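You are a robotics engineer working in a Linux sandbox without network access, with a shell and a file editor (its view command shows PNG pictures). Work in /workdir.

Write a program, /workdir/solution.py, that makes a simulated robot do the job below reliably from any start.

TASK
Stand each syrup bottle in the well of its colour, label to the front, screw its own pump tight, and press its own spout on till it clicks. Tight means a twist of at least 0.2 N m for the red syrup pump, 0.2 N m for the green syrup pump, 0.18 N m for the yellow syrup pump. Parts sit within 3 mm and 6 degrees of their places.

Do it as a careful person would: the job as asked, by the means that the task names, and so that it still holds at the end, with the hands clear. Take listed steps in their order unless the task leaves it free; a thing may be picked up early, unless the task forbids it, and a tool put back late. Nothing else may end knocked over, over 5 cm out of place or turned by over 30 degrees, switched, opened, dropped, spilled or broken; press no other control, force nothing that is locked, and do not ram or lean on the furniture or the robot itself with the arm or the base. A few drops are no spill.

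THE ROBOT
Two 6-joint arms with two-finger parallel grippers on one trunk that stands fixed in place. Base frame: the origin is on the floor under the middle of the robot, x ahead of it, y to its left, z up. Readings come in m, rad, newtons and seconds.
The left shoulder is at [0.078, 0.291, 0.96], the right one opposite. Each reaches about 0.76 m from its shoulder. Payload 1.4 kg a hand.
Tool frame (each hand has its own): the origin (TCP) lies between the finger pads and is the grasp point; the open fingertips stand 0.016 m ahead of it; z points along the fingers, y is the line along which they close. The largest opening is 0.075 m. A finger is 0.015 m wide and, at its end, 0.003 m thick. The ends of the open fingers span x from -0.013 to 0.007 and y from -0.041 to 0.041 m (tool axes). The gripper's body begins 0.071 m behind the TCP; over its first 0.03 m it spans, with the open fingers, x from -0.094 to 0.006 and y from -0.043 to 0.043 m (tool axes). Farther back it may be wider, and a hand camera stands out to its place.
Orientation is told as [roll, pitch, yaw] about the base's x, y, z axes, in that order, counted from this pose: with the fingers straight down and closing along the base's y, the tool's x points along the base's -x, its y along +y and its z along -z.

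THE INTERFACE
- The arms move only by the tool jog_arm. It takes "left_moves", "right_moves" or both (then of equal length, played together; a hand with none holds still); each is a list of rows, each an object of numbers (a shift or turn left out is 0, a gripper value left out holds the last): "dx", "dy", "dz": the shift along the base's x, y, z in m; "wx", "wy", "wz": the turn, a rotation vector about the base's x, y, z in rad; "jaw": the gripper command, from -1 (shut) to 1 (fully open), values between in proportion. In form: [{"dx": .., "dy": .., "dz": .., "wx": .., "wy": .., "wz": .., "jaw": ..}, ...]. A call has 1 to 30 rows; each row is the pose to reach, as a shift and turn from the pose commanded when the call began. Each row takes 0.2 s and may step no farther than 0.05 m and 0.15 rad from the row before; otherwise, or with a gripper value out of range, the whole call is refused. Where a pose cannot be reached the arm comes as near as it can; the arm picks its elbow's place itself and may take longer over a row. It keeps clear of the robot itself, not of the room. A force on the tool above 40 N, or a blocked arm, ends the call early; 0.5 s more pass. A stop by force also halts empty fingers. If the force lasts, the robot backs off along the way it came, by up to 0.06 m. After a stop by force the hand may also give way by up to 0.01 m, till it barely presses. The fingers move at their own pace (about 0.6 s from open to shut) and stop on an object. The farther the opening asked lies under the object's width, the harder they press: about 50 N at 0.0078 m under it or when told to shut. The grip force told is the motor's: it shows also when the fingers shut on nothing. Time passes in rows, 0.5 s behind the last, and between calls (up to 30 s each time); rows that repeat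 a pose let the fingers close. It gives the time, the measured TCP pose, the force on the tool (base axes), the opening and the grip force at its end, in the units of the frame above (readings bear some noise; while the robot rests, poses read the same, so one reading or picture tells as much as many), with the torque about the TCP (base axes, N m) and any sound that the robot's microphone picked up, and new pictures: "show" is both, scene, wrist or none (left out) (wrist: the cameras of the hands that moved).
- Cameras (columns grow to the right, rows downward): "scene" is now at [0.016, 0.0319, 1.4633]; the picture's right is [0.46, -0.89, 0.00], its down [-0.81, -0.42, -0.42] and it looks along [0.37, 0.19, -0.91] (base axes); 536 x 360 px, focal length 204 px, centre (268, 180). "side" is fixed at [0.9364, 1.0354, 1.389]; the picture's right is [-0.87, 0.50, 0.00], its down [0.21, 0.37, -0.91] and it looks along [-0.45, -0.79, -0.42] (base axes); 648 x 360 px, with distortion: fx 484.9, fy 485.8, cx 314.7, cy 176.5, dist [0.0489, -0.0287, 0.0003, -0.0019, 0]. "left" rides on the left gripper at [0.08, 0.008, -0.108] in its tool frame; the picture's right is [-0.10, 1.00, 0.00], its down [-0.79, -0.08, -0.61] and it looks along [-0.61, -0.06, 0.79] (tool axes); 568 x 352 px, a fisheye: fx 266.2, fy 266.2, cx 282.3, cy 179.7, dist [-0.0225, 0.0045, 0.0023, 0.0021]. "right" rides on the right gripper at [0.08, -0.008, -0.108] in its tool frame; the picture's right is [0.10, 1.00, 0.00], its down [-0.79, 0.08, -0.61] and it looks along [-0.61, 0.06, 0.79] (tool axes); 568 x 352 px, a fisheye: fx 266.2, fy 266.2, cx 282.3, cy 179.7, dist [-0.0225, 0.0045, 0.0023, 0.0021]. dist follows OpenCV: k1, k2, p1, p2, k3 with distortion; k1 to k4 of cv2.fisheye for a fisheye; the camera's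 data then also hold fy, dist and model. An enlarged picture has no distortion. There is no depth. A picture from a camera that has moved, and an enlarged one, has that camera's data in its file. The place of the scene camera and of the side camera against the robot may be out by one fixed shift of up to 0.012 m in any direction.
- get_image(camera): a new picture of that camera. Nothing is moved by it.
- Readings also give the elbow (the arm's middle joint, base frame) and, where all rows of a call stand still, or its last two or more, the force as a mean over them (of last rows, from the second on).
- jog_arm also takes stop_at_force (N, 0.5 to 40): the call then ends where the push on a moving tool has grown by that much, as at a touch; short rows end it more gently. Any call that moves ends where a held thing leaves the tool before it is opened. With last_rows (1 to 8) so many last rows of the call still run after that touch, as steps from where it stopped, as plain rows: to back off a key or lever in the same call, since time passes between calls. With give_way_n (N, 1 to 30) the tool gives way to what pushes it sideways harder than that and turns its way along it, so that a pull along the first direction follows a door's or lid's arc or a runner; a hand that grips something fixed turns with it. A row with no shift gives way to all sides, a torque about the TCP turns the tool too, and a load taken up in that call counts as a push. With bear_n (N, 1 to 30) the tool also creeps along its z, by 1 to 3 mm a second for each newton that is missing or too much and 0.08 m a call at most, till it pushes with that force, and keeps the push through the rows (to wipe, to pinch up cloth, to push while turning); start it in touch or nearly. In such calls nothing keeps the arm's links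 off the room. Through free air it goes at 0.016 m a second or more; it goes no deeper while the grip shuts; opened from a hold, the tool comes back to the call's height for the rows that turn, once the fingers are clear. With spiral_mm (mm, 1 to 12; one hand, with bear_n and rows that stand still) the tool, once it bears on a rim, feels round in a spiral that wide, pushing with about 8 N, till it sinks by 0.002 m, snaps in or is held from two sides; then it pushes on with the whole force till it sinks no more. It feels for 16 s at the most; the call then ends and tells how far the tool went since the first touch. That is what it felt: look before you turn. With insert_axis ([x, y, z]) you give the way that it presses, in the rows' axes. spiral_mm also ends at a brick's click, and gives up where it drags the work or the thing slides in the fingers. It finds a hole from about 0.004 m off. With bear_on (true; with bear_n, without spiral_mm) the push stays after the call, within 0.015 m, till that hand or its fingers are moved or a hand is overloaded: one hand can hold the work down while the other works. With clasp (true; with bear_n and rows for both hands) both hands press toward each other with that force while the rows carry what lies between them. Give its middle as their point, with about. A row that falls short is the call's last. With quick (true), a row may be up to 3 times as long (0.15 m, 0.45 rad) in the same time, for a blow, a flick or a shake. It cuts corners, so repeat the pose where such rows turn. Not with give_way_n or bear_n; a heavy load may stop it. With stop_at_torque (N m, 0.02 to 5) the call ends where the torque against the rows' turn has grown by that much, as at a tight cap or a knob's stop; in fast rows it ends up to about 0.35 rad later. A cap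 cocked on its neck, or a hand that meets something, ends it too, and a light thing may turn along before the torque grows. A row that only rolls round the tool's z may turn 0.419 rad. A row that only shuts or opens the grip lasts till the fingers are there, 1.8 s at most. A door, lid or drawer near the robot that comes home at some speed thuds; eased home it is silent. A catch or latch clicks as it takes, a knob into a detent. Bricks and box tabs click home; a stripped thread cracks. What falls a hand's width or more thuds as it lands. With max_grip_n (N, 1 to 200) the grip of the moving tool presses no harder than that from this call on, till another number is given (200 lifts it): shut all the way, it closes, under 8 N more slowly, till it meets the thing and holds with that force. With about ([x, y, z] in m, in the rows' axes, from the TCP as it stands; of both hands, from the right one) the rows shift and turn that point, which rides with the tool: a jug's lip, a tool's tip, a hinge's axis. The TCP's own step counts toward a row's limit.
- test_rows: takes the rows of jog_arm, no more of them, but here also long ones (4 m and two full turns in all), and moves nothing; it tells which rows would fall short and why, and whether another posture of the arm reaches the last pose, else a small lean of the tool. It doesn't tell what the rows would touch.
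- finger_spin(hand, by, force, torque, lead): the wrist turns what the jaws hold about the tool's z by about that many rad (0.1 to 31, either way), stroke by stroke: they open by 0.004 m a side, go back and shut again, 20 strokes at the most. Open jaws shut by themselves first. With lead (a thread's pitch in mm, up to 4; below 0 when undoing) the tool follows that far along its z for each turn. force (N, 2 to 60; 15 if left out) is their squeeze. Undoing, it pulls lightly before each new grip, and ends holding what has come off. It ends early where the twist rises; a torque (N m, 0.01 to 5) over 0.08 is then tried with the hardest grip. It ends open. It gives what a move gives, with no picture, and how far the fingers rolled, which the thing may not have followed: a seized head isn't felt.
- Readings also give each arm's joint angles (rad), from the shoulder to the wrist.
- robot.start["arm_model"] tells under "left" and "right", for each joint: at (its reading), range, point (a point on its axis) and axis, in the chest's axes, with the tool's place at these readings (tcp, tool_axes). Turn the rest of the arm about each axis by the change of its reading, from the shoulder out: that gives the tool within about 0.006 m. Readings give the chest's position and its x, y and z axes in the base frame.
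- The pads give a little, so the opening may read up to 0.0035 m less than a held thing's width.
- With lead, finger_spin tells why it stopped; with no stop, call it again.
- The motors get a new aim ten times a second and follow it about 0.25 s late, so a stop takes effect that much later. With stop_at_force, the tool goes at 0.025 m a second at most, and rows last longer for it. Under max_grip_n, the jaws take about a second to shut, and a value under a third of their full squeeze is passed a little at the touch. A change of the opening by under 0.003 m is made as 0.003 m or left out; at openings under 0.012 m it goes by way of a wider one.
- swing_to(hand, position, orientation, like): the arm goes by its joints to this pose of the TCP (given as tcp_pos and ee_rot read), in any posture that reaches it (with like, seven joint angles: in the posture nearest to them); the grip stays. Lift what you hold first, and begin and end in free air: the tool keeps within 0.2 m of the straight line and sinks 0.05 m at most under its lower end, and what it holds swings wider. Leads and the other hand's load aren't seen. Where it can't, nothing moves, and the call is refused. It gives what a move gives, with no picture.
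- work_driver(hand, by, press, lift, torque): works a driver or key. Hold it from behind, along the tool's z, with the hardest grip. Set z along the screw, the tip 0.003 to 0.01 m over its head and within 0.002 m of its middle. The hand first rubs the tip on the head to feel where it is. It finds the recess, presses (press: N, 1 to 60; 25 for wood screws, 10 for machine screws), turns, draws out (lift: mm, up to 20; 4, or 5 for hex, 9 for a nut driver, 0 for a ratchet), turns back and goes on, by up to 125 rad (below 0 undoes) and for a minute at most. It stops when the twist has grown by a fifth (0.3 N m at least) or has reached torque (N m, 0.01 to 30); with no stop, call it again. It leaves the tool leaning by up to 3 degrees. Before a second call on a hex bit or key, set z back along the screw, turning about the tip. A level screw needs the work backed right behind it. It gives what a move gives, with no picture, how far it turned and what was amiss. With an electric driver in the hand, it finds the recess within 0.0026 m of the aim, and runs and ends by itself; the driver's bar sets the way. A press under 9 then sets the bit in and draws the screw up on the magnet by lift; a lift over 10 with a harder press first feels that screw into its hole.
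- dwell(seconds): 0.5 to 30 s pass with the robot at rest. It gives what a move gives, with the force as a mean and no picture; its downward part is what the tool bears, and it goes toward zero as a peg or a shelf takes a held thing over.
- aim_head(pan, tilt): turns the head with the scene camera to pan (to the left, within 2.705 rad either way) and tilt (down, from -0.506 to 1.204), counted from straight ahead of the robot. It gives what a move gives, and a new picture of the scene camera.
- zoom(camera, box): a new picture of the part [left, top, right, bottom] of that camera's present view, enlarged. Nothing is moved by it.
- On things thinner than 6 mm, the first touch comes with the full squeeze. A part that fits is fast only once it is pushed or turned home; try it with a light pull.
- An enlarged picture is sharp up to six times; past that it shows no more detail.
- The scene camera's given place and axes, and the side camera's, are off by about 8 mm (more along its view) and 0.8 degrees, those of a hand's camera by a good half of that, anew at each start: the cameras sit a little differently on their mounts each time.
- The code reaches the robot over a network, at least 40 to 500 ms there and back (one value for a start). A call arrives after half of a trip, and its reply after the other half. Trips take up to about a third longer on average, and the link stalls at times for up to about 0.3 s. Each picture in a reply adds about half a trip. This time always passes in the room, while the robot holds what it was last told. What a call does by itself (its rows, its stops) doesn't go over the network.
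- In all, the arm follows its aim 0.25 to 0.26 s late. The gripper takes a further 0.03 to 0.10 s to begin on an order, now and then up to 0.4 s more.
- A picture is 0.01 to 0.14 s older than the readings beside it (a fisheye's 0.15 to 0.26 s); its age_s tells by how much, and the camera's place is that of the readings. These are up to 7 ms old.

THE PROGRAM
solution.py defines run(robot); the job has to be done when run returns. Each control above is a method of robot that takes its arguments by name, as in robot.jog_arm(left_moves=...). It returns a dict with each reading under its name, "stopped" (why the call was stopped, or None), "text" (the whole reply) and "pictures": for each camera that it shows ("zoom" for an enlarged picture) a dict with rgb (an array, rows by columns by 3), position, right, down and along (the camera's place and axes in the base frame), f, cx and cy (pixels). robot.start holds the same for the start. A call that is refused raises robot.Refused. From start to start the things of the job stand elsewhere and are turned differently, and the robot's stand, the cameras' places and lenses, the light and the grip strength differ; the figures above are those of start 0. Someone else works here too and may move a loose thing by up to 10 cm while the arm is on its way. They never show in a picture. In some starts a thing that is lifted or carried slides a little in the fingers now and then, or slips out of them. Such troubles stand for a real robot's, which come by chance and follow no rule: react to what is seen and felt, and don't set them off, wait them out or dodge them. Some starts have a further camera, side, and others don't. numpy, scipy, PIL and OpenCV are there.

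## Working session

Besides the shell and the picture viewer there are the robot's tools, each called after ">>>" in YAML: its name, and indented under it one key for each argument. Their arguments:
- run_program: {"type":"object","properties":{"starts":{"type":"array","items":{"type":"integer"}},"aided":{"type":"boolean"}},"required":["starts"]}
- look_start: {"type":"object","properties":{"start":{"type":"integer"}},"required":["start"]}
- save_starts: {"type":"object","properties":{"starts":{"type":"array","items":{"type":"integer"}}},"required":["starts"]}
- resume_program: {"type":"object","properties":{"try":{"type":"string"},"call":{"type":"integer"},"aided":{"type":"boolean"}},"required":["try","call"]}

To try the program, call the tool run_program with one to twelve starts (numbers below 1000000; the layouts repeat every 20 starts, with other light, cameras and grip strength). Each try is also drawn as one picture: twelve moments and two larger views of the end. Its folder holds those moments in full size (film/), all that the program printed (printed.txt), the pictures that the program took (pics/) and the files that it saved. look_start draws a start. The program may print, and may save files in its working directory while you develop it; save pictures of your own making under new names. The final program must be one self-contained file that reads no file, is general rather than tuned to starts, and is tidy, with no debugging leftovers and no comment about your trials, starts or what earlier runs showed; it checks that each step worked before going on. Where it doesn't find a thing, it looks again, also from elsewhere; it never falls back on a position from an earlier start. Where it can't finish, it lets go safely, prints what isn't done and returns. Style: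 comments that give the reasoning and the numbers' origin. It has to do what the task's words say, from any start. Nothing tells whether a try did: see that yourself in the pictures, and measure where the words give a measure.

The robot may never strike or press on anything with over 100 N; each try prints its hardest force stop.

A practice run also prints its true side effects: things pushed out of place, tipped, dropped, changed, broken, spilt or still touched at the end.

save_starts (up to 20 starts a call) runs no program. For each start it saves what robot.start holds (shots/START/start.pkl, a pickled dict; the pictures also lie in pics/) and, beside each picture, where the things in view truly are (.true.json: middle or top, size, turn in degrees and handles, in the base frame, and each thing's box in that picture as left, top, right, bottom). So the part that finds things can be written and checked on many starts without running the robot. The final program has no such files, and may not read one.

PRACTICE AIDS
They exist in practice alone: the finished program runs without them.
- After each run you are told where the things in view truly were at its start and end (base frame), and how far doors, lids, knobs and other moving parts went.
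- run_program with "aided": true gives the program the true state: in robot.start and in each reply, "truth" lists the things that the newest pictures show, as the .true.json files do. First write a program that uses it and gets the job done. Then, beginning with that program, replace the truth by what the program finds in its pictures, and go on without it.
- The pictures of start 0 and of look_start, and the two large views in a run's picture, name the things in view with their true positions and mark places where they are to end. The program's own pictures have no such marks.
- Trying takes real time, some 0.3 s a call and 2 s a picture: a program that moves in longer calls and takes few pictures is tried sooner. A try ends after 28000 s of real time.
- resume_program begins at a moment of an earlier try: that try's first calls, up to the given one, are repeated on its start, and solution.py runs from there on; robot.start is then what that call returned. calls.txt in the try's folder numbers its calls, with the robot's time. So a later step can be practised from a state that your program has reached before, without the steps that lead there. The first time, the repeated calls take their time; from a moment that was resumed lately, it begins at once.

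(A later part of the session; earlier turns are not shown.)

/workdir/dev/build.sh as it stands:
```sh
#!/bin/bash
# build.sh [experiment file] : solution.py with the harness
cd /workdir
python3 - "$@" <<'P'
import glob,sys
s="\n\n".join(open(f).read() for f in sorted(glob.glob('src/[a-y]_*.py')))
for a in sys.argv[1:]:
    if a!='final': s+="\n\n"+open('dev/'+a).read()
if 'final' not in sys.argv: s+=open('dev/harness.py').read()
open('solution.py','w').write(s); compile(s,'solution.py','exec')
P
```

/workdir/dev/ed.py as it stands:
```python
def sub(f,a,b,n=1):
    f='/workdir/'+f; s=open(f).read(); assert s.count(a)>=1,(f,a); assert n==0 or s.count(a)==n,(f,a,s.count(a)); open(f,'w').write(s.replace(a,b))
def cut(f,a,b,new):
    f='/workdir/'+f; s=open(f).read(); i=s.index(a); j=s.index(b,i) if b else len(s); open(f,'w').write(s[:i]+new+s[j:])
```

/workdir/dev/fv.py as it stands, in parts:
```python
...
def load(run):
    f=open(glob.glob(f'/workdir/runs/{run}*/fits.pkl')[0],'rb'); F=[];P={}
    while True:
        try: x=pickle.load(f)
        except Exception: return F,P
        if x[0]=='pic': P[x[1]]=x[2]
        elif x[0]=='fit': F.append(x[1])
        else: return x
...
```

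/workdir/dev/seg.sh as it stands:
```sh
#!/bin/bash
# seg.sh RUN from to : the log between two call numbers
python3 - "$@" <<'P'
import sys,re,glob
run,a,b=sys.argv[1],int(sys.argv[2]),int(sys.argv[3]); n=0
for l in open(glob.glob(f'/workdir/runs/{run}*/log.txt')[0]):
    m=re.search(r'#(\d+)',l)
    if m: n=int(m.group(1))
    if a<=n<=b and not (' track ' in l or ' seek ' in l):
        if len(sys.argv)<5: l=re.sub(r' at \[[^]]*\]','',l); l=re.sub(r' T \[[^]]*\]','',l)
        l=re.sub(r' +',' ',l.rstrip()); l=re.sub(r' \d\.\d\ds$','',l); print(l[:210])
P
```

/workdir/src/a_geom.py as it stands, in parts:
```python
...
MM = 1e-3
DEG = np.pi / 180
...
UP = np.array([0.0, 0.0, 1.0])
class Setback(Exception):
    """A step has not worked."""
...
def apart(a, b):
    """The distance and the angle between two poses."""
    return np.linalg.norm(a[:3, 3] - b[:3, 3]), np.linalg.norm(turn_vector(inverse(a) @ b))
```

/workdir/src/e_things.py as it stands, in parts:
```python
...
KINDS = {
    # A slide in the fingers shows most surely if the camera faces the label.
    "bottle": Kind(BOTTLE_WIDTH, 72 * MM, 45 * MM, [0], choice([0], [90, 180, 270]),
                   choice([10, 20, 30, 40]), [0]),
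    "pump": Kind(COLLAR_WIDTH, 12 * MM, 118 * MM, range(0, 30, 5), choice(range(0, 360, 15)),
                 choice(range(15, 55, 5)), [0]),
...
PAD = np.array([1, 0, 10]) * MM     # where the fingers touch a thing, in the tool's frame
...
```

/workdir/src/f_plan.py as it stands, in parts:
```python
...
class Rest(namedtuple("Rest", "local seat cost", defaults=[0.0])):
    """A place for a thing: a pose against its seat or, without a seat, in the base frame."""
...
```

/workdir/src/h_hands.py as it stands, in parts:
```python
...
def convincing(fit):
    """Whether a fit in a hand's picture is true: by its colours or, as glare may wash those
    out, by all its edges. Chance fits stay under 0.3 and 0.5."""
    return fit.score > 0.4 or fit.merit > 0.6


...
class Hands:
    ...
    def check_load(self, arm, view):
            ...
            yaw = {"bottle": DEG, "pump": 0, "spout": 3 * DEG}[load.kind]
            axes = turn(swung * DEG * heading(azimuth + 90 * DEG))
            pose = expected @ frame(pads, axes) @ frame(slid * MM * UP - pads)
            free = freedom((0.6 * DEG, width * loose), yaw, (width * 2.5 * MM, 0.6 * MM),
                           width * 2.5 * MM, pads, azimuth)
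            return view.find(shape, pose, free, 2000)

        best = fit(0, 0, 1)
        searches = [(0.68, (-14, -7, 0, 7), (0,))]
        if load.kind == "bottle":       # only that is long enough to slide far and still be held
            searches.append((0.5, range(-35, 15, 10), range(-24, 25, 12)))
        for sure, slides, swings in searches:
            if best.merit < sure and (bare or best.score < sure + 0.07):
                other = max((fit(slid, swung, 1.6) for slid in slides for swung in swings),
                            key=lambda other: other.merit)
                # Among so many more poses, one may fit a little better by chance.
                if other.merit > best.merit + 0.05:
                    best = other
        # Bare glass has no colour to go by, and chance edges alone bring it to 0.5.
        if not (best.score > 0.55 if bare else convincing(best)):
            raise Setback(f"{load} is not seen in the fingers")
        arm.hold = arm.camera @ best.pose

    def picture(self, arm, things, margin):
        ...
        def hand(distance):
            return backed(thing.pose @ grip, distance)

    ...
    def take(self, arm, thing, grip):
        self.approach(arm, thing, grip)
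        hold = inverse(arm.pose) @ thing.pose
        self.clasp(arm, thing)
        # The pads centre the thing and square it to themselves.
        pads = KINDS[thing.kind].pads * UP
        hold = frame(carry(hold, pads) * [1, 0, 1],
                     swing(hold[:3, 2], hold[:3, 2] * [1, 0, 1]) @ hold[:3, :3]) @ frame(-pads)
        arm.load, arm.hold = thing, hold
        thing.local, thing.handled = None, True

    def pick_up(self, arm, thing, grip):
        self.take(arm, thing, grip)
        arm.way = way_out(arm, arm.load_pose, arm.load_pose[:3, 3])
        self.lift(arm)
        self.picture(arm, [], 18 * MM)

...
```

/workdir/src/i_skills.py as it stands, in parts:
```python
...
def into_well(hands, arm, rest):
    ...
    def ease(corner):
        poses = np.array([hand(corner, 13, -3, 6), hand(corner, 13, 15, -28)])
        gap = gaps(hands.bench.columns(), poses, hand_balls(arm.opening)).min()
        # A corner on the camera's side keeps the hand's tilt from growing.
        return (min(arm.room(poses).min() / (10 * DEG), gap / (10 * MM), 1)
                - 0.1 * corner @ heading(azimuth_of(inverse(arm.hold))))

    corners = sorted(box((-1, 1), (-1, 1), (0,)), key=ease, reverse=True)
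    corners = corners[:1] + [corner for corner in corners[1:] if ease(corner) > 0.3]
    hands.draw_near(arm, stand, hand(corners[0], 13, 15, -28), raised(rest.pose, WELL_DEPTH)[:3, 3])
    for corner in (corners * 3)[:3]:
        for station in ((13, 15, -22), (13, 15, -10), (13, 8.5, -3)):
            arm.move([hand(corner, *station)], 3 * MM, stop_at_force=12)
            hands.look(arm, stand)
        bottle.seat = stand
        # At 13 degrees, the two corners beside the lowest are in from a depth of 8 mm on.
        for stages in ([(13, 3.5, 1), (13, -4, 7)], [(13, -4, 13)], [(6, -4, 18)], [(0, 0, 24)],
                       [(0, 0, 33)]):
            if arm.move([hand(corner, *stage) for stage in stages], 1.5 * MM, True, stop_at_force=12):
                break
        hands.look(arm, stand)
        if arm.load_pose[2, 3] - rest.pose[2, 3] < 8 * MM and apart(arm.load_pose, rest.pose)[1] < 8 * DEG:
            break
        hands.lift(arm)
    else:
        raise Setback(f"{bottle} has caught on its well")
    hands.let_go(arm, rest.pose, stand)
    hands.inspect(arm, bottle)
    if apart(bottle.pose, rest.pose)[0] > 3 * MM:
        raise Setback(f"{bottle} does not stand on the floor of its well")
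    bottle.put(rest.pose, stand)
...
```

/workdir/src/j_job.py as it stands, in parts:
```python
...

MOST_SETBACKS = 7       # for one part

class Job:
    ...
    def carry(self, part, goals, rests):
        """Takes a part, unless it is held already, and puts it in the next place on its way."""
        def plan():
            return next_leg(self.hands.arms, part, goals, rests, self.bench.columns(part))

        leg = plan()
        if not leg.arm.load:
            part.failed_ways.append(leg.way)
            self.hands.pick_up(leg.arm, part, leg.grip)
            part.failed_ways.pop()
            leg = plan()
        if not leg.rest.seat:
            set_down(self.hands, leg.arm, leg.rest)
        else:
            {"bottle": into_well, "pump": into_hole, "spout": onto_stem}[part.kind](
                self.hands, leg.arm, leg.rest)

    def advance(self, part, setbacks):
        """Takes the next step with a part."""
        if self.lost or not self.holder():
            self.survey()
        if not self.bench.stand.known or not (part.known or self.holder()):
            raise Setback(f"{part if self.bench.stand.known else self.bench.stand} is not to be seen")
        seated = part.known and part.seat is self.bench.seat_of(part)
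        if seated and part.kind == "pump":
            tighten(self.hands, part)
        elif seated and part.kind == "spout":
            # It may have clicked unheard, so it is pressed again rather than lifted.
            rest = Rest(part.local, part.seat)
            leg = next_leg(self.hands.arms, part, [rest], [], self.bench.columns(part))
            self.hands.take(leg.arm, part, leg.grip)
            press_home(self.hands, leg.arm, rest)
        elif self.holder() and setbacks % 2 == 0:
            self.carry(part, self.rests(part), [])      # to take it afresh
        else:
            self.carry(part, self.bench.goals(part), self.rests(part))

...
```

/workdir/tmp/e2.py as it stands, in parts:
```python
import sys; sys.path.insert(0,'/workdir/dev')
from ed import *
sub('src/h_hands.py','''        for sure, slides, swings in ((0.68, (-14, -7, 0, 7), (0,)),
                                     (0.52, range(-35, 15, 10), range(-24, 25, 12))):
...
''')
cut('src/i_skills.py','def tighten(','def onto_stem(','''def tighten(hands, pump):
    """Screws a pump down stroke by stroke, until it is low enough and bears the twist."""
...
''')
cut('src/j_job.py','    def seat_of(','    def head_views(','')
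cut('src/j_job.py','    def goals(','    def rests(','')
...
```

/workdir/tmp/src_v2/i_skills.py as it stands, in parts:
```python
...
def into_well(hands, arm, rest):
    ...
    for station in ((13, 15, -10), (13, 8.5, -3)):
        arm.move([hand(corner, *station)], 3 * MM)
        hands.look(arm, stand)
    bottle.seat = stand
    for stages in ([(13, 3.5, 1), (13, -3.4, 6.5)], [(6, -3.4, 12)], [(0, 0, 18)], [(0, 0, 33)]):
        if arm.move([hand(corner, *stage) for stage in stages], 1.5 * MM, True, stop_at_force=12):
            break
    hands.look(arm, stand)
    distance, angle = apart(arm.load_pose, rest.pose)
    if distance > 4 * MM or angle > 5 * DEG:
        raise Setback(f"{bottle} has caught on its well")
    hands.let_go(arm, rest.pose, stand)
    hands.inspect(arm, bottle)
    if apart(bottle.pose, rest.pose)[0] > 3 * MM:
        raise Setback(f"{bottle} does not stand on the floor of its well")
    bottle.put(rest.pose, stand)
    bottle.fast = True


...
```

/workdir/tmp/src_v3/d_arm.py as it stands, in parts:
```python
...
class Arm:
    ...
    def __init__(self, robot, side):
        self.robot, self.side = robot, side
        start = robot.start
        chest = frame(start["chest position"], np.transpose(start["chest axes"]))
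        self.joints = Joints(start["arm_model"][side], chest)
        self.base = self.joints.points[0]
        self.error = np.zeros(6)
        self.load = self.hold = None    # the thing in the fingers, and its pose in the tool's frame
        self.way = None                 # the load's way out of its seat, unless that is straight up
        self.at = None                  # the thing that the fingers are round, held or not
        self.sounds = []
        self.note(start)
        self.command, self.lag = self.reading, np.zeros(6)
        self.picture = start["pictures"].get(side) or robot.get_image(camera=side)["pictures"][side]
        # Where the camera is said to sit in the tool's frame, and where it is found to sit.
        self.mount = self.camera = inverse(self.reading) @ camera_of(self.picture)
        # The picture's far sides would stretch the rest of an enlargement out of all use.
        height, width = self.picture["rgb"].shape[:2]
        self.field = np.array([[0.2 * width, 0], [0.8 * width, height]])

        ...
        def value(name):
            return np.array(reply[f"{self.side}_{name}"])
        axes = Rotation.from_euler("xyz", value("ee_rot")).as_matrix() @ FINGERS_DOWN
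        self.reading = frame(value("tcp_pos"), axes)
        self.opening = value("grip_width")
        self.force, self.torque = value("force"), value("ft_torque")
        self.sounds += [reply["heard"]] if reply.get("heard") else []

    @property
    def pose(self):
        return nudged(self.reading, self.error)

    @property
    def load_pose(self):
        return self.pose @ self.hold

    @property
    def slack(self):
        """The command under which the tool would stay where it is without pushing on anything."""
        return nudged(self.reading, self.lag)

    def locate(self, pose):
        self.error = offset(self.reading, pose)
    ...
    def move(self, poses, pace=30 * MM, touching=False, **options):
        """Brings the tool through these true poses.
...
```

View /workdir/tmp/a.png

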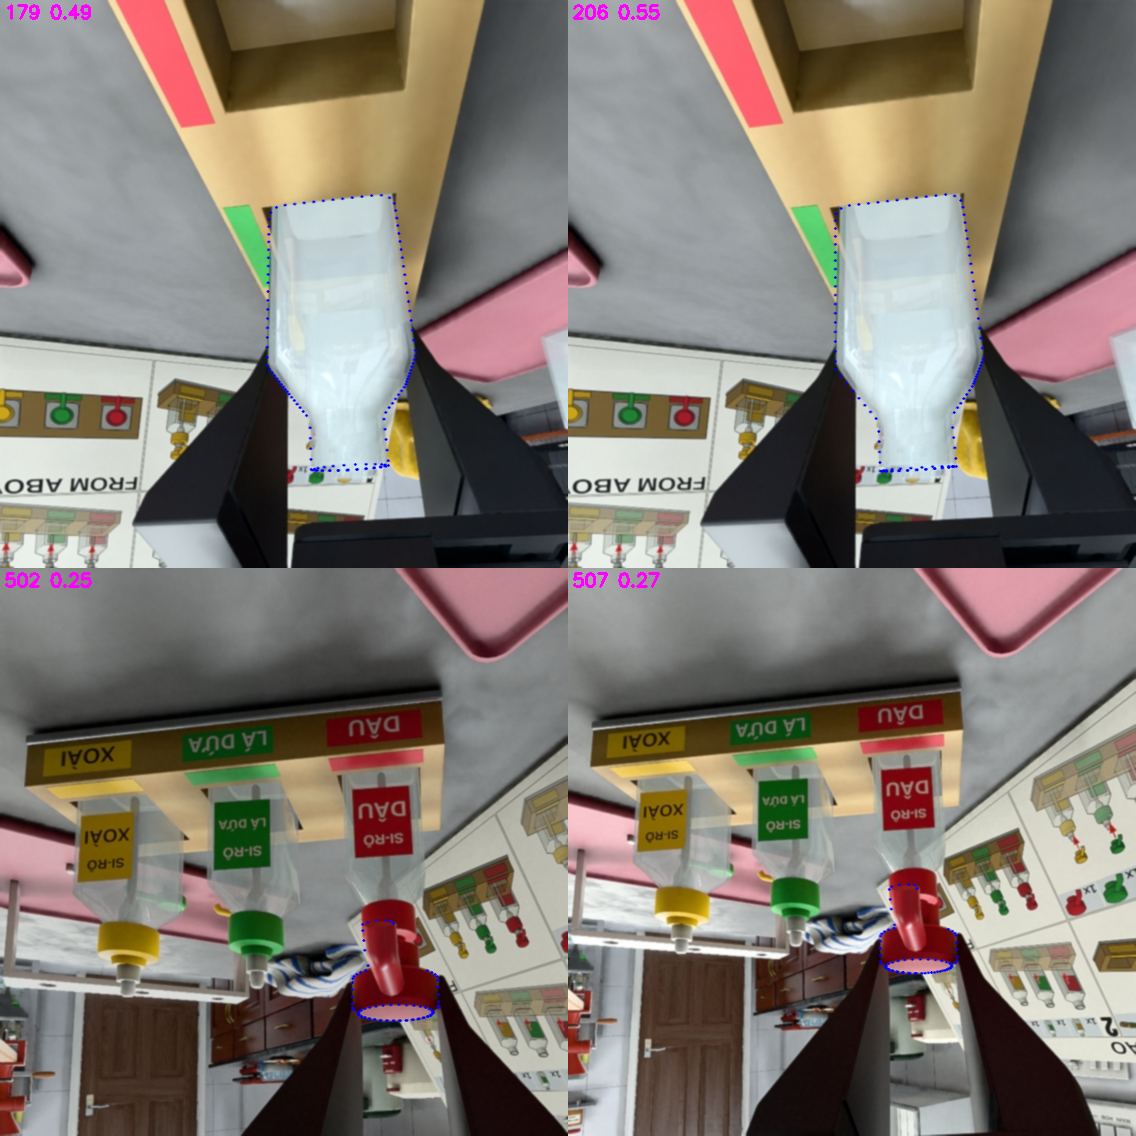

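```bash
cd /workdir; grep -l "slipped out" runs/*/log.txt; for f in $(grep -l "slipped out" runs/*/log.txt); do echo == $f; grep -B5 -A0 "slipped out" $f | grep -v " fit" | cut -c1-230; done; grep -h SLID runs/037_*/log.txt | cut -c1-100
```

```text
runs/034_start59/log.txt
runs/037_start46/log.txt
== runs/034_start59/log.txt
STEP into_hole #236 the red pump to the rack [ 559.21 -234.95  833.  ] right az 57 tilt 64
  #237 t498 r n13 to [ 74.55 -16.9  -66.56] [-2.56 -2.07 58.26]  at [ 471.8 -407.8  972.1] w0.0 F [-1.6, 2.0, -0.5] T [0.0, 0.05, -0.01] stopped in row 10 (right hand): the held thing left the tool; the commanded pose is now the m
SAID the red pump has slipped out of the fingers
== runs/037_start46/log.txt
  #65 t144 l n5 to [ 0.76  0.83 -0.26] [0. 0. 0.]  at [561.1 289.3 818.5] w63.5 F [-1.6, 0.1, 0.9] T [-0.02, -0.02, 0.04]  
  #66 t146 l n5 to [-1.    0.28  0.61] [0. 0. 0.]  at [560.7 289.3 818.4] w63.5 F [1.7, 0.1, 0.4] T [-0.02, -0.01, -0.02]  
  #67 t147 l n3 to [0. 0. 0.] [0. 0. 0.] {'max_grip_n': 45} at [559.6 290.3 817.1] w47.6 F [0.6, -1.0, 0.2] T [-0.02, 0.02, 0.0]  
  #68 t149 l n8 to [ 0.28  0.77 42.68] [0.04 0.05 0.2 ]  at [562.5 290.  859.5] w24.9 F [1.9, 0.4, -0.8] T [0.0, -0.02, 0.0] stopped in row 6 (left hand): the held thing left the tool; the commanded pose is now the measured one 
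SAID the green bottle has slipped out of the fingers
SLID #728 the red spout [ 0.39  1.19 -0.4 ] [-2.89  4.64 -1.12]
SLID #754 the green spout [ 0.96 -0.84  2.92] [-1.48  0.92  0.23]
SLID #101 the yellow bottle [ -1.26   0.24 -14.06] [ 0.64 -0.9   0.34]
SLID #124 the red bottle [-4.03  0.11 -4.36] [ 0.21  0.21 -0.25]
SLID #71 the green bottle [ -0.52   0.13 -17.12] [ 0.02 -1.41  0.06]
SLID #60 the red bottle [ 0.1  -0.41 16.42] [4.23 0.24 0.15]
SLID #67 the red bottle [  0.03  -0.26 -16.7 ] [-4.23 -0.09 -0.08]
SLID #112 the green bottle [ -0.24   0.2  -20.88] [1.83 0.48 0.46]
SLID #187 the red bottle [-0.37 -0.05 -3.12] [-0.06 -2.88 -0.08]
SLID #218 the red bottle [ -0.08  -0.13 -23.11] [-0.31 -0.46 -0.16]
SLID #351 the green pump [ 2.97 -0.1  -1.29] [0.42 0.07 0.  ]
SLID #996 the yellow spout [1.09 0.29 3.08] [ 1.67  2.11 -0.87]
SLID #1161 the green spout [-0.19 -0.62  1.66] [ 8.8  -6.91  5.14]
SLID #115 the yellow bottle [-4.11  0.03 -5.2 ] [ 0.16 -2.18  0.69]
SLID #531 the red pump [ 0.06  0.18 -6.01] [-0.03  0.18  0.  ]
SLID #535 the red pump [-2.3  -0.44  0.39] [-1.12  8.48 -0.  ]
SLID #801 the green spout [ 4.36 -0.53  4.95] [-0.52 -2.14  3.67]
SLID #803 the green spout [-3.19  0.75 -0.25] [-0.33 -0.67 -0.76]
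```

```bash
cd /workdir; grep -H SLID runs/03[0-7]_*/log.txt | cut -c6-110 | awk '{print}' | grep -v spout; dev/seg.sh 034_start59 222 238 x | grep -v "fit.*check_load" | cut -c1-200
```

```text
036_start78/log.txt:SLID #32 the red bottle [-0.04  0.16 -3.  ] [-0.17  0.33 -0.18]
037_start44/log.txt:SLID #101 the yellow bottle [ -1.26   0.24 -14.06] [ 0.64 -0.9   0.34]
037_start46/log.txt:SLID #124 the red bottle [-4.03  0.11 -4.36] [ 0.21  0.21 -0.25]
037_start55/log.txt:SLID #71 the green bottle [ -0.52   0.13 -17.12] [ 0.02 -1.41  0.06]
037_start58/log.txt:SLID #60 the red bottle [ 0.1  -0.41 16.42] [4.23 0.24 0.15]
037_start58/log.txt:SLID #67 the red bottle [  0.03  -0.26 -16.7 ] [-4.23 -0.09 -0.08]
037_start58/log.txt:SLID #112 the green bottle [ -0.24   0.2  -20.88] [1.83 0.48 0.46]
037_start58/log.txt:SLID #187 the red bottle [-0.37 -0.05 -3.12] [-0.06 -2.88 -0.08]
037_start58/log.txt:SLID #218 the red bottle [ -0.08  -0.13 -23.11] [-0.31 -0.46 -0.16]
037_start58/log.txt:SLID #351 the green pump [ 2.97 -0.1  -1.29] [0.42 0.07 0.  ]
037_start79/log.txt:SLID #115 the yellow bottle [-4.11  0.03 -5.2 ] [ 0.16 -2.18  0.69]
037_start79/log.txt:SLID #531 the red pump [ 0.06  0.18 -6.01] [-0.03  0.18  0.  ]
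037_start79/log.txt:SLID #535 the red pump [-2.3  -0.44  0.39] [-1.12  8.48 -0.  ]
STEP into_hole #224 the red pump to the red bottle [566.74 122.33 853. ] right az 11 tilt 64
 #225 t459 r n24 to [ 57.02 478.63 -38.62] [-0.48 0.02 11.98] at [451.8 88.2 999.2] w32.3 F [-0.6, -1.1, 0.0] T [-0.02, 0.03, 0.01]
 fit227 #226 first_look the stand f319 score 0.11 shown 0.23 m 0.17 d [-3.23 19.76 8.45] [-0.14 -1.09 -4.14]
SAID the stand is not where it was
 #227 t464 r n17 to [ -54.85 -477. 40.1 ] [ 1.46 -0.72 -11.75] at [ 399.4 -387.3 1042.4] w32.3 F [0.2, 0.4, -1.2] T [-0.04, 0.0, -0.01]
STEP into_hole #230 the red pump to the red bottle [566.76 122.34 853. ] right az 11 tilt 64
 #231 t480 r n21 to [ 32.9 471.28 -41.91] [-0.82 0.03 11.65] at [431.5 82.9 997.4] w32.3 F [-0.3, -0.4, 0.3] T [-0.04, 0.02, 0.02]
 fit240 #232 first_look the stand f331 score 0.17 shown 0.17 m 0.27 d [-2.34 -5.98 1.4 ] [ 0.72 0.48 -2.16]
SAID the stand is not where it was
 #233 t485 r n17 to [ -34.81 -472.18 41.28] [ 0.62 0.32 -11.86] at [ 396.9 -392.7 1040.6] w32.3 F [-0.9, 1.1, -0.2] T [0.0, -0.03, -0.02]
STEP into_hole #236 the red pump to the rack [ 559.21 -234.95 833. ] right az 57 tilt 64
 #237 t498 r n13 to [ 74.55 -16.9 -66.56] [-2.56 -2.07 58.26] at [ 471.8 -407.8 972.1] w0.0 F [-1.6, 2.0, -0.5] T [0.0, 0.05, -0.01] stopped in row 10 (right hand): the held thing left the tool; the c
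SAID the red pump has slipped out of the fingers
 #238 t499 r n3 to [0. 0. 0.] [0. 0. 0.] at [ 471.3 -407.8 972.4] w49.0 F [0.2, 1.0, 0.1] T [-0.03, 0.01, -0.04]
```

```bash
cd /workdir; dev/seg.sh 034_start59 204 225 x | cut -c1-200 | grep -v "fit.*check_load"; for x in "044 037_start44 92 103" "55 037_start55 62 73" "58 037_start58 104 113" "79 037_start79 524 536"; do set -- $x; echo == $2; dev/seg.sh $2 $3 $4 x | grep -v "fit.*check_load" | grep -E "STEP|SLID|#[0-9]+ t" | cut -c1-140; done
```

```text
 #204 t415 r n7 to [18.64 -6.42 7.01] [ 3.84 -2.35 -0.44] at [ 552.7 -328.8 895.9] w49.0 F [-1.8, 1.2, -0.4] T [-0.02, 0.03, -0.01]
 fit204 #205 look the rack f438 score 0.96 shown 0.76 m 0.86 d [ 0.22 -2.64 0.37] [ 0.09 -0.15 -0.86]
 fit205 #206 look the red pump f1465 score 0.80 shown 1.00 m 0.82 d [ 0.11 1.28 -0.05] [-0.34 0.22 -0. ]
 #207 t418 r n6 to [ 11.04 36.1 -18.33] [-0.03 0.09 -0.97] at [ 563.2 -291.8 872.6] w49.0 F [1.1, -1.6, -0.8] T [-0.02, 0.03, 0.03]
 fit206 #208 look the rack f411 score 0.81 shown 0.65 m 0.67 d [-1.79 -0.94 1.19] [ 0.74 -0.31 0.81]
 fit207 #209 look the red pump f1320 score 0.84 shown 1.00 m 0.68 d [ 0.17 1.51 -0.01] [-0.5 0.1 0. ]
 #210 t422 r n8 to [ 11.41 39.71 -14.18] [-0.17 -0.29 0.58] {'stop_at_force': 12} at [ 572.3 -252.7 862.9] w49.0 F [1.3, -1.5, -1.0] T [0.01, -0.01, 0.02]
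 fit208 #211 look the rack f373 score 0.55 shown 0.58 m 0.57 d [-1.47 -0.87 0.16] [-0.59 0.54 0.72]
 fit209 #212 look the red pump f1054 score 0.40 shown 1.00 m 0.52 d [-0.03 -0.05 0.1 ] [-0.15 0.02 0. ]
 #213 t424 r n5 to [ 0.35 0.09 -1.76] [0. 0. 0.] at [ 573.6 -251.8 862.5] w49.0 F [0.7, -0.4, 0.1] T [0.0, -0.01, 0.03]
 #214 t426 r n6 to [-0.17 -0.37 -2.13] [0. 0. 0.] at [ 574.2 -251. 861. ] w49.0 F [-0.1, 0.8, -0.1] T [0.03, 0.01, 0.04]
 #215 t428 r n5 to [-0.59 -0.93 -1.08] [0. 0. 0.] at [ 573.7 -251.5 859.9] w49.0 F [-1.1, 0.0, 0.3] T [0.04, -0.01, 0.0]
 #216 t429 r n3 to [0. 0. 0.] [0. 0. 0.] {'max_grip_n': 45} at [ 574.2 -251.2 860. ] w32.3 F [-1.4, 1.3, 0.5] T [0.05, 0.02, 0.04]
 #217 t433 r n16 to [ 1.57 2.64 120.97] [ 0.32 -0.07 -0.09] at [ 575.5 -251.9 975.8] w32.3 F [2.5, -0.9, -0.3] T [-0.02, 0.04, -0.01]
STEP into_hole #218 the red pump to the red bottle [566.72 122.4 853. ] right az 11 tilt 67
 #219 t439 r n20 to [-158.31 332.76 23.84] [ 1.79 1.23 -61.19] at [ 417.9 84.4 1005. ] w32.3 F [-0.7, -1.3, -0.5] T [0.0, 0.03, 0.03]
 fit214 #220 first_look the stand f388 score 0.19 shown 0.14 m 0.20 d [-10.86 10.73 2.7 ] [0.96 0.82 0.31]
SAID the stand is not where it was
 #221 t444 r n17 to [ -20.89 -472.52 35.74] [ 0.2 3.8 -11.36] at [ 392.7 -392.5 1037.3] w32.3 F [-0.6, 0.1, -0.9] T [0.02, -0.03, -0.02]
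STEP into_hole #224 the red pump to the red bottle [566.74 122.33 853. ] right az 11 tilt 64
 #225 t459 r n24 to [ 57.02 478.63 -38.62] [-0.48 0.02 11.98] at [451.8 88.2 999.2] w32.3 F [-0.6, -1.1, 0.0] T [-0.02, 0.03, 0.01]
== 037_start44
 #93 t200 l n7 to [-4.78 4.48 -2.92] [ 2.37 -0.84 2.2 ] at [340.2 305.7 892.9] w63.6 F [0.4, -0.4, 0.7] T [0.0, 0.01, -0.01]
 #95 t202 l n6 to [ 22.4 0.34 -37.78] [ 0.43 -0.01 0.29] at [362.9 306.3 856. ] w63.6 F [0.7, -0.7, 1.3] T [-0.03, 0.01, 0.0]
 #97 t206 l n8 to [ 22.44 1.69 -39.71] [0.15 0.25 0.25] {'stop_at_force': 12} at [385.9 307.7 815.9] w63.6 F [-1.5, 0.8, 0.4] T [0.02, 0.0, 
 #99 t208 l n3 to [0. 0. 0.] [0. 0. 0.] {'max_grip_n': 45} at [386.4 308. 816.2] w47.4 F [-0.4, 1.8, -0.1] T [-0.03, 0.02, -0.05]
 #100 t210 l n9 to [ 0.68 0.23 45.25] [ 0.14 -0.14 0.09] at [386.7 308.4 859.2] w47.1 F [0.5, 0.4, -1.4] T [0.01, -0.01, -0.02]
SLID #101 the yellow bottle [ -1.26 0.24 -14.06] [ 0.64 -0.9 0.34]
STEP into_well #101 the yellow bottle to the stand [500.95 28.9 739. ] left az -4 tilt 29
 #102 t215 l n15 to [ 21.93 -278.57 54.13] [-10.58 -7.12 -7.31] at [408.6 28.9 915.8] w47.1 F [-1.8, 1.6, 0.0] T [0.0, -0.02, 0.01]
== 037_start55
 #62 t133 l n7 to [ 21.7 -3.8 -40.31] [-0.22 0.02 0.49] at [525.2 283. 845.5] w63.5 F [-2.0, 0.0, 0.5] T [0.02, -0.01, -0.01]
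 #64 t137 l n8 to [ 24.3 -1.47 -37.66] [ 0.04 -0.19 0.54] {'stop_at_force': 12} at [551.1 279.2 806.9] w63.5 F [-2.0, 0.4, 0.9] T [0.01, 0.0
 #66 t139 l n6 to [-0.7 2.47 1.4 ] [0. 0. 0.] at [551.9 282.4 807.6] w63.5 F [-0.6, -0.2, -0.6] T [0.04, -0.02, 0.03]
 #67 t141 l n5 to [-1.36 0.48 0.73] [0. 0. 0.] at [550.6 282.4 807.3] w63.5 F [1.9, -1.1, -1.2] T [0.01, 0.02, -0.04]
 #68 t142 l n5 to [-0.45 0.48 0.94] [0. 0. 0.] at [549.1 283.5 807.5] w63.5 F [2.4, 0.0, -0.3] T [0.04, -0.02, 0.0]
 #69 t144 l n3 to [0. 0. 0.] [0. 0. 0.] {'max_grip_n': 45} at [548.9 282.5 807.6] w47.5 F [1.8, -0.2, -0.4] T [-0.05, -0.04, 0.01]
 #70 t146 l n8 to [ 0.63 -0.83 42.24] [-0.04 0.04 0.22] at [551.4 282.3 849.5] w47.3 F [0.1, -1.5, -0.6] T [0.01, -0.02, 0.02]
SLID #71 the green bottle [ -0.52 0.13 -17.12] [ 0.02 -1.41 0.06]
STEP set_down #71 the green bottle to None [345. 150. 730.] left az -0 tilt 29
 #72 t151 l n15 to [-231.51 -133.83 47.63] [0.56 1.44 4.61] at [319.2 148.4 898.3] w47.3 F [0.4, -0.2, -0.8] T [0.0, 0.0, -0.04]
== 037_start58
 #104 t317 l n6 to [ 18.39 10.13 -38.89] [ 0.34 -0.05 -0.31] at [502.2 149.3 852.5] w64.5 F [-0.3, -0.6, 0.1] T [-0.01, 0.0, 0.01]
 #106 t322 l n8 to [ 20.7 14.01 -39.76] [ 0.1 -0.05 -0.36] {'stop_at_force': 12} at [521.4 164.8 811.4] w64.5 F [-2.1, 0.7, 0.3] T [0.03, 0.
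 #108 t325 l n6 to [ 1.65 -1.12 1.09] [0. 0. 0.] at [524.3 164.3 812.6] w64.5 F [-2.2, 0.7, 0.3] T [0.02, 0.01, 0.01]
 #109 t327 l n5 to [-1.05 -0.42 0.31] [0. 0. 0.] at [523.9 163.6 813. ] w64.5 F [0.4, -1.4, 0.3] T [0.0, 0.03, -0.02]
 #110 t328 l n3 to [0. 0. 0.] [0. 0. 0.] {'max_grip_n': 45} at [524. 163.2 812.8] w47.5 F [0.4, 0.0, -0.2] T [0.02, 0.03, 0.01]
 #111 t331 l n8 to [ 1.39 0.39 44.72] [-0.15 -0.13 -0.17] at [526.5 163. 853.2] w47.0 F [-0.3, -0.4, -1.7] T [0.02, 0.0, 0.06]
SLID #112 the green bottle [ -0.24 0.2 -20.88] [1.83 0.48 0.46]
STEP into_well #112 the green bottle to the stand [478.33 70.17 739. ] left az -32 tilt 28
 #113 t337 l n14 to [-161.69 -24.82 65.8 ] [ -9.04 -3.39 -62. ] at [365.2 139.2 921. ] w47.0 F [1.4, -0.9, -0.7] T [0.02, 0.01, 0.06]
== 037_start79
 #526 t1063 r n8 to [ 27.79 -1.6 -35.91] [ 0.19 -0.55 -0.02] {'stop_at_force': 12} at [ 575. -243.2 855.1] w49.0 F [-0.8, 0.3, 0.3] T [0.0, 
 #529 t1066 r n3 to [0. 0. 0.] [0. 0. 0.] {'max_grip_n': 45} at [ 576. -243.5 854.8] w32.8 F [-2.8, 0.7, 0.6] T [0.01, 0.02, 0.04]
 #530 t1068 r n8 to [ 0.92 -0.57 39.07] [-0.17 0.03 -0.05] at [ 578.2 -243.2 889.7] w32.8 F [-0.2, 0.4, -1.1] T [0.02, -0.05, -0.02]
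SLID #531 the red pump [ 0.06 0.18 -6.01] [-0.03 0.18 0. ]
 #532 t1072 r n9 to [ 0.83 0.35 46.66] [-0.25 -0.52 -0.07] at [ 583.2 -242.3 938.1] w32.8 F [1.7, 0.5, -1.8] T [0.02, -0.13, 0.01]
 #534 t1075 r n8 to [-1.76 -0.01 40.54] [-0.3 0.55 0.14] at [ 578.1 -242.3 978.4] w32.8 F [-0.4, 0.5, -1.1] T [-0.04, -0.03, 0.01]
SLID #535 the red pump [-2.3 -0.44 0.39] [-1.12 8.48 -0. ]
STEP into_hole #535 the red pump to the rack [ 404.63 -231.27 833. ] right az -3 tilt 44
 #536 t1080 r n16 to [-250.34 10.85 -42.4 ] [ 1.68 -8.46 -0.49] at [ 323.9 -233. 937. ] w32.8 F [0.3, -0.3, -0.2] T [0.02, 0.0, 0.01]
```

```bash
cd /workdir; cp -r src tmp/src_v4; cat > tmp/e1.py <<'E'
import sys; sys.path.insert(0,'/workdir/dev'); from ed import *
f='src/i_skills.py'
sub(f,"# A corner on the camera's side keeps the hand's tilt from growing.","# A corner on the arm's side needs the least reach.")
cut(f,"        # At 13 degrees, the two corners beside","            if arm.move([hand(corner, *stage)",
'''        # At 13 degrees, the two corners beside the lowest are in from a depth of 8 mm on. The
        # aim lies 11 mm beyond the well's corner, as the wrist's play takes up to 7 mm of that.
        for stages in ([(13, 3.5, 2), (13, -11, 6)], [(13, -11, 14)], [(6, -11, 19)], [(1, -6, 24)],
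                       [(0, 0, 33)]):
''')
sub(f,"""        if arm.load_pose[2, 3] - rest.pose[2, 3] < 8 * MM and apart(arm.load_pose, rest.pose)[1] < 8 * DEG:
""","""        distance, angle = apart(arm.load_pose, rest.pose)
        if distance < 8 * MM and angle < 8 * DEG:
""")
f='src/h_hands.py'
sub(f,"""        searches = [(0.68, (-14, -7, 0, 7), (0,))]
        if load.kind == "bottle":       # only that is long enough to slide far and still be held
            searches.append((0.5, range(-35, 15, 10), range(-24, 25, 12)))
""","""        searches = [(0.68, (-14, -7, 0, 7), (0,))]
        if bare and load.seat:          # with neither label nor foot in view, any slide would fit
            searches = []
        elif load.kind == "bottle":     # only that is long enough to slide far and still be held
            searches.append((0.5, range(-35, 15, 10), range(-24, 25, 12)))
""")
sub(f,"""        if not (best.score > 0.55 if bare else convincing(best)):
            raise Setback(f"{load} is not seen in the fingers")
        arm.hold = arm.camera @ best.pose
""","""        seen_before = arm.load_seen
        arm.load_seen = best.score > 0.55 if bare else convincing(best)
        if arm.load_seen:
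            arm.hold = arm.camera @ best.pose
        elif not seen_before:           # a single poor view may be owed to what lies behind
            raise Setback(f"{load} is not seen in the fingers")
""")
sub(f,"        arm.load, arm.hold = thing, hold\n","        arm.load, arm.hold, arm.load_seen = thing, hold, True\n")
f='src/d_arm.py'
sub(f,"        self.way = None                 # the load's","        self.load_seen = False          # whether the last picture bore that pose out\n        self.way = None                 # the load's")
sub(f,'''    @property
    def slack(self):''','''    @property
    def slide(self):
        """How far the load has slid from where the pads are to hold it."""
        return np.linalg.norm(carry(self.hold, KINDS[self.load.kind].pads * UP) - PAD)

    @property
    def slack(self):''')
f='src/j_job.py'
sub(f,"""            part.failed_ways.append(leg.way)
            self.hands.pick_up(leg.arm, part, leg.grip)
            part.failed_ways.pop()
            leg = plan()
""","""            origin = Rest(part.local, part.seat)
            part.failed_ways.append(leg.way)
            self.hands.pick_up(leg.arm, part, leg.grip)
            part.failed_ways.pop()
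            # A part that has slid to the fingertips goes back, to be taken afresh.
            leg = leg._replace(rest=origin) if leg.arm.slide > 11 * MM else plan()
""")
sub(f,"MOST_SETBACKS = 7 ","MOST_SETBACKS = 8 ")
E
python3 tmp/e1.py; cat dev/ed.py; sed -n '/^def into_well/,/^def into_hole/p' src/i_skills.py | tail -28; dev/build.sh
```

```text
def sub(f,a,b,n=1):
    f='/workdir/'+f; s=open(f).read(); assert s.count(a)>=1,(f,a); assert n==0 or s.count(a)==n,(f,a,s.count(a)); open(f,'w').write(s.replace(a,b))
def cut(f,a,b,new):
    f='/workdir/'+f; s=open(f).read(); i=s.index(a); j=s.index(b,i) if b else len(s); open(f,'w').write(s[:i]+new+s[j:])
    hands.draw_near(arm, stand, hand(corners[0], 13, 15, -28), raised(rest.pose, WELL_DEPTH)[:3, 3])
    for corner in (corners * 3)[:3]:
        for station in ((13, 15, -22), (13, 15, -10), (13, 8.5, -3)):
            arm.move([hand(corner, *station)], 3 * MM, stop_at_force=12)
            hands.look(arm, stand)
        bottle.seat = stand
        # At 13 degrees, the two corners beside the lowest are in from a depth of 8 mm on. The
        # aim lies 11 mm beyond the well's corner, as the wrist's play takes up to 7 mm of that.
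        for stages in ([(13, 3.5, 2), (13, -11, 6)], [(13, -11, 14)], [(6, -11, 19)], [(1, -6, 24)],
                       [(0, 0, 33)]):
            if arm.move([hand(corner, *stage) for stage in stages], 1.5 * MM, True, stop_at_force=12):
                break
        hands.look(arm, stand)
        distance, angle = apart(arm.load_pose, rest.pose)
        if distance < 8 * MM and angle < 8 * DEG:
            break
        hands.lift(arm)
    else:
        raise Setback(f"{bottle} has caught on its well")
    hands.let_go(arm, rest.pose, stand)
    hands.inspect(arm, bottle)
    if apart(bottle.pose, rest.pose)[0] > 3 * MM:
        raise Setback(f"{bottle} does not stand on the floor of its well")
    bottle.put(rest.pose, stand)
    bottle.fast = True


def into_hole(hands, arm, rest):
```

```bash
cd /workdir; cat > tmp/e2.py <<'E'
import sys; sys.path.insert(0,'/workdir/dev'); from ed import *
f='src/j_job.py'
cut(f,"        leg = plan()\n        if not leg.arm.load:","    def advance(",
'''        def deliver(rest):
            skill = {"bottle": into_well, "pump": into_hole, "spout": onto_stem}[part.kind]
            (skill if rest.seat else set_down)(self.hands, leg.arm, rest)

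        leg = plan()
        if not leg.arm.load:
            origin = Rest(part.local, part.seat)
            part.failed_ways.append(leg.way)
            self.hands.pick_up(leg.arm, part, leg.grip)
            if leg.arm.slide > 11 * MM:
                deliver(origin)
                raise Setback(f"{part} has slid to the fingertips, and is put back")
            part.failed_ways.pop()
            leg = plan()
        deliver(leg.rest)

''')
E
python3 tmp/e2.py; dev/build.sh
```

```text
(no output)
```

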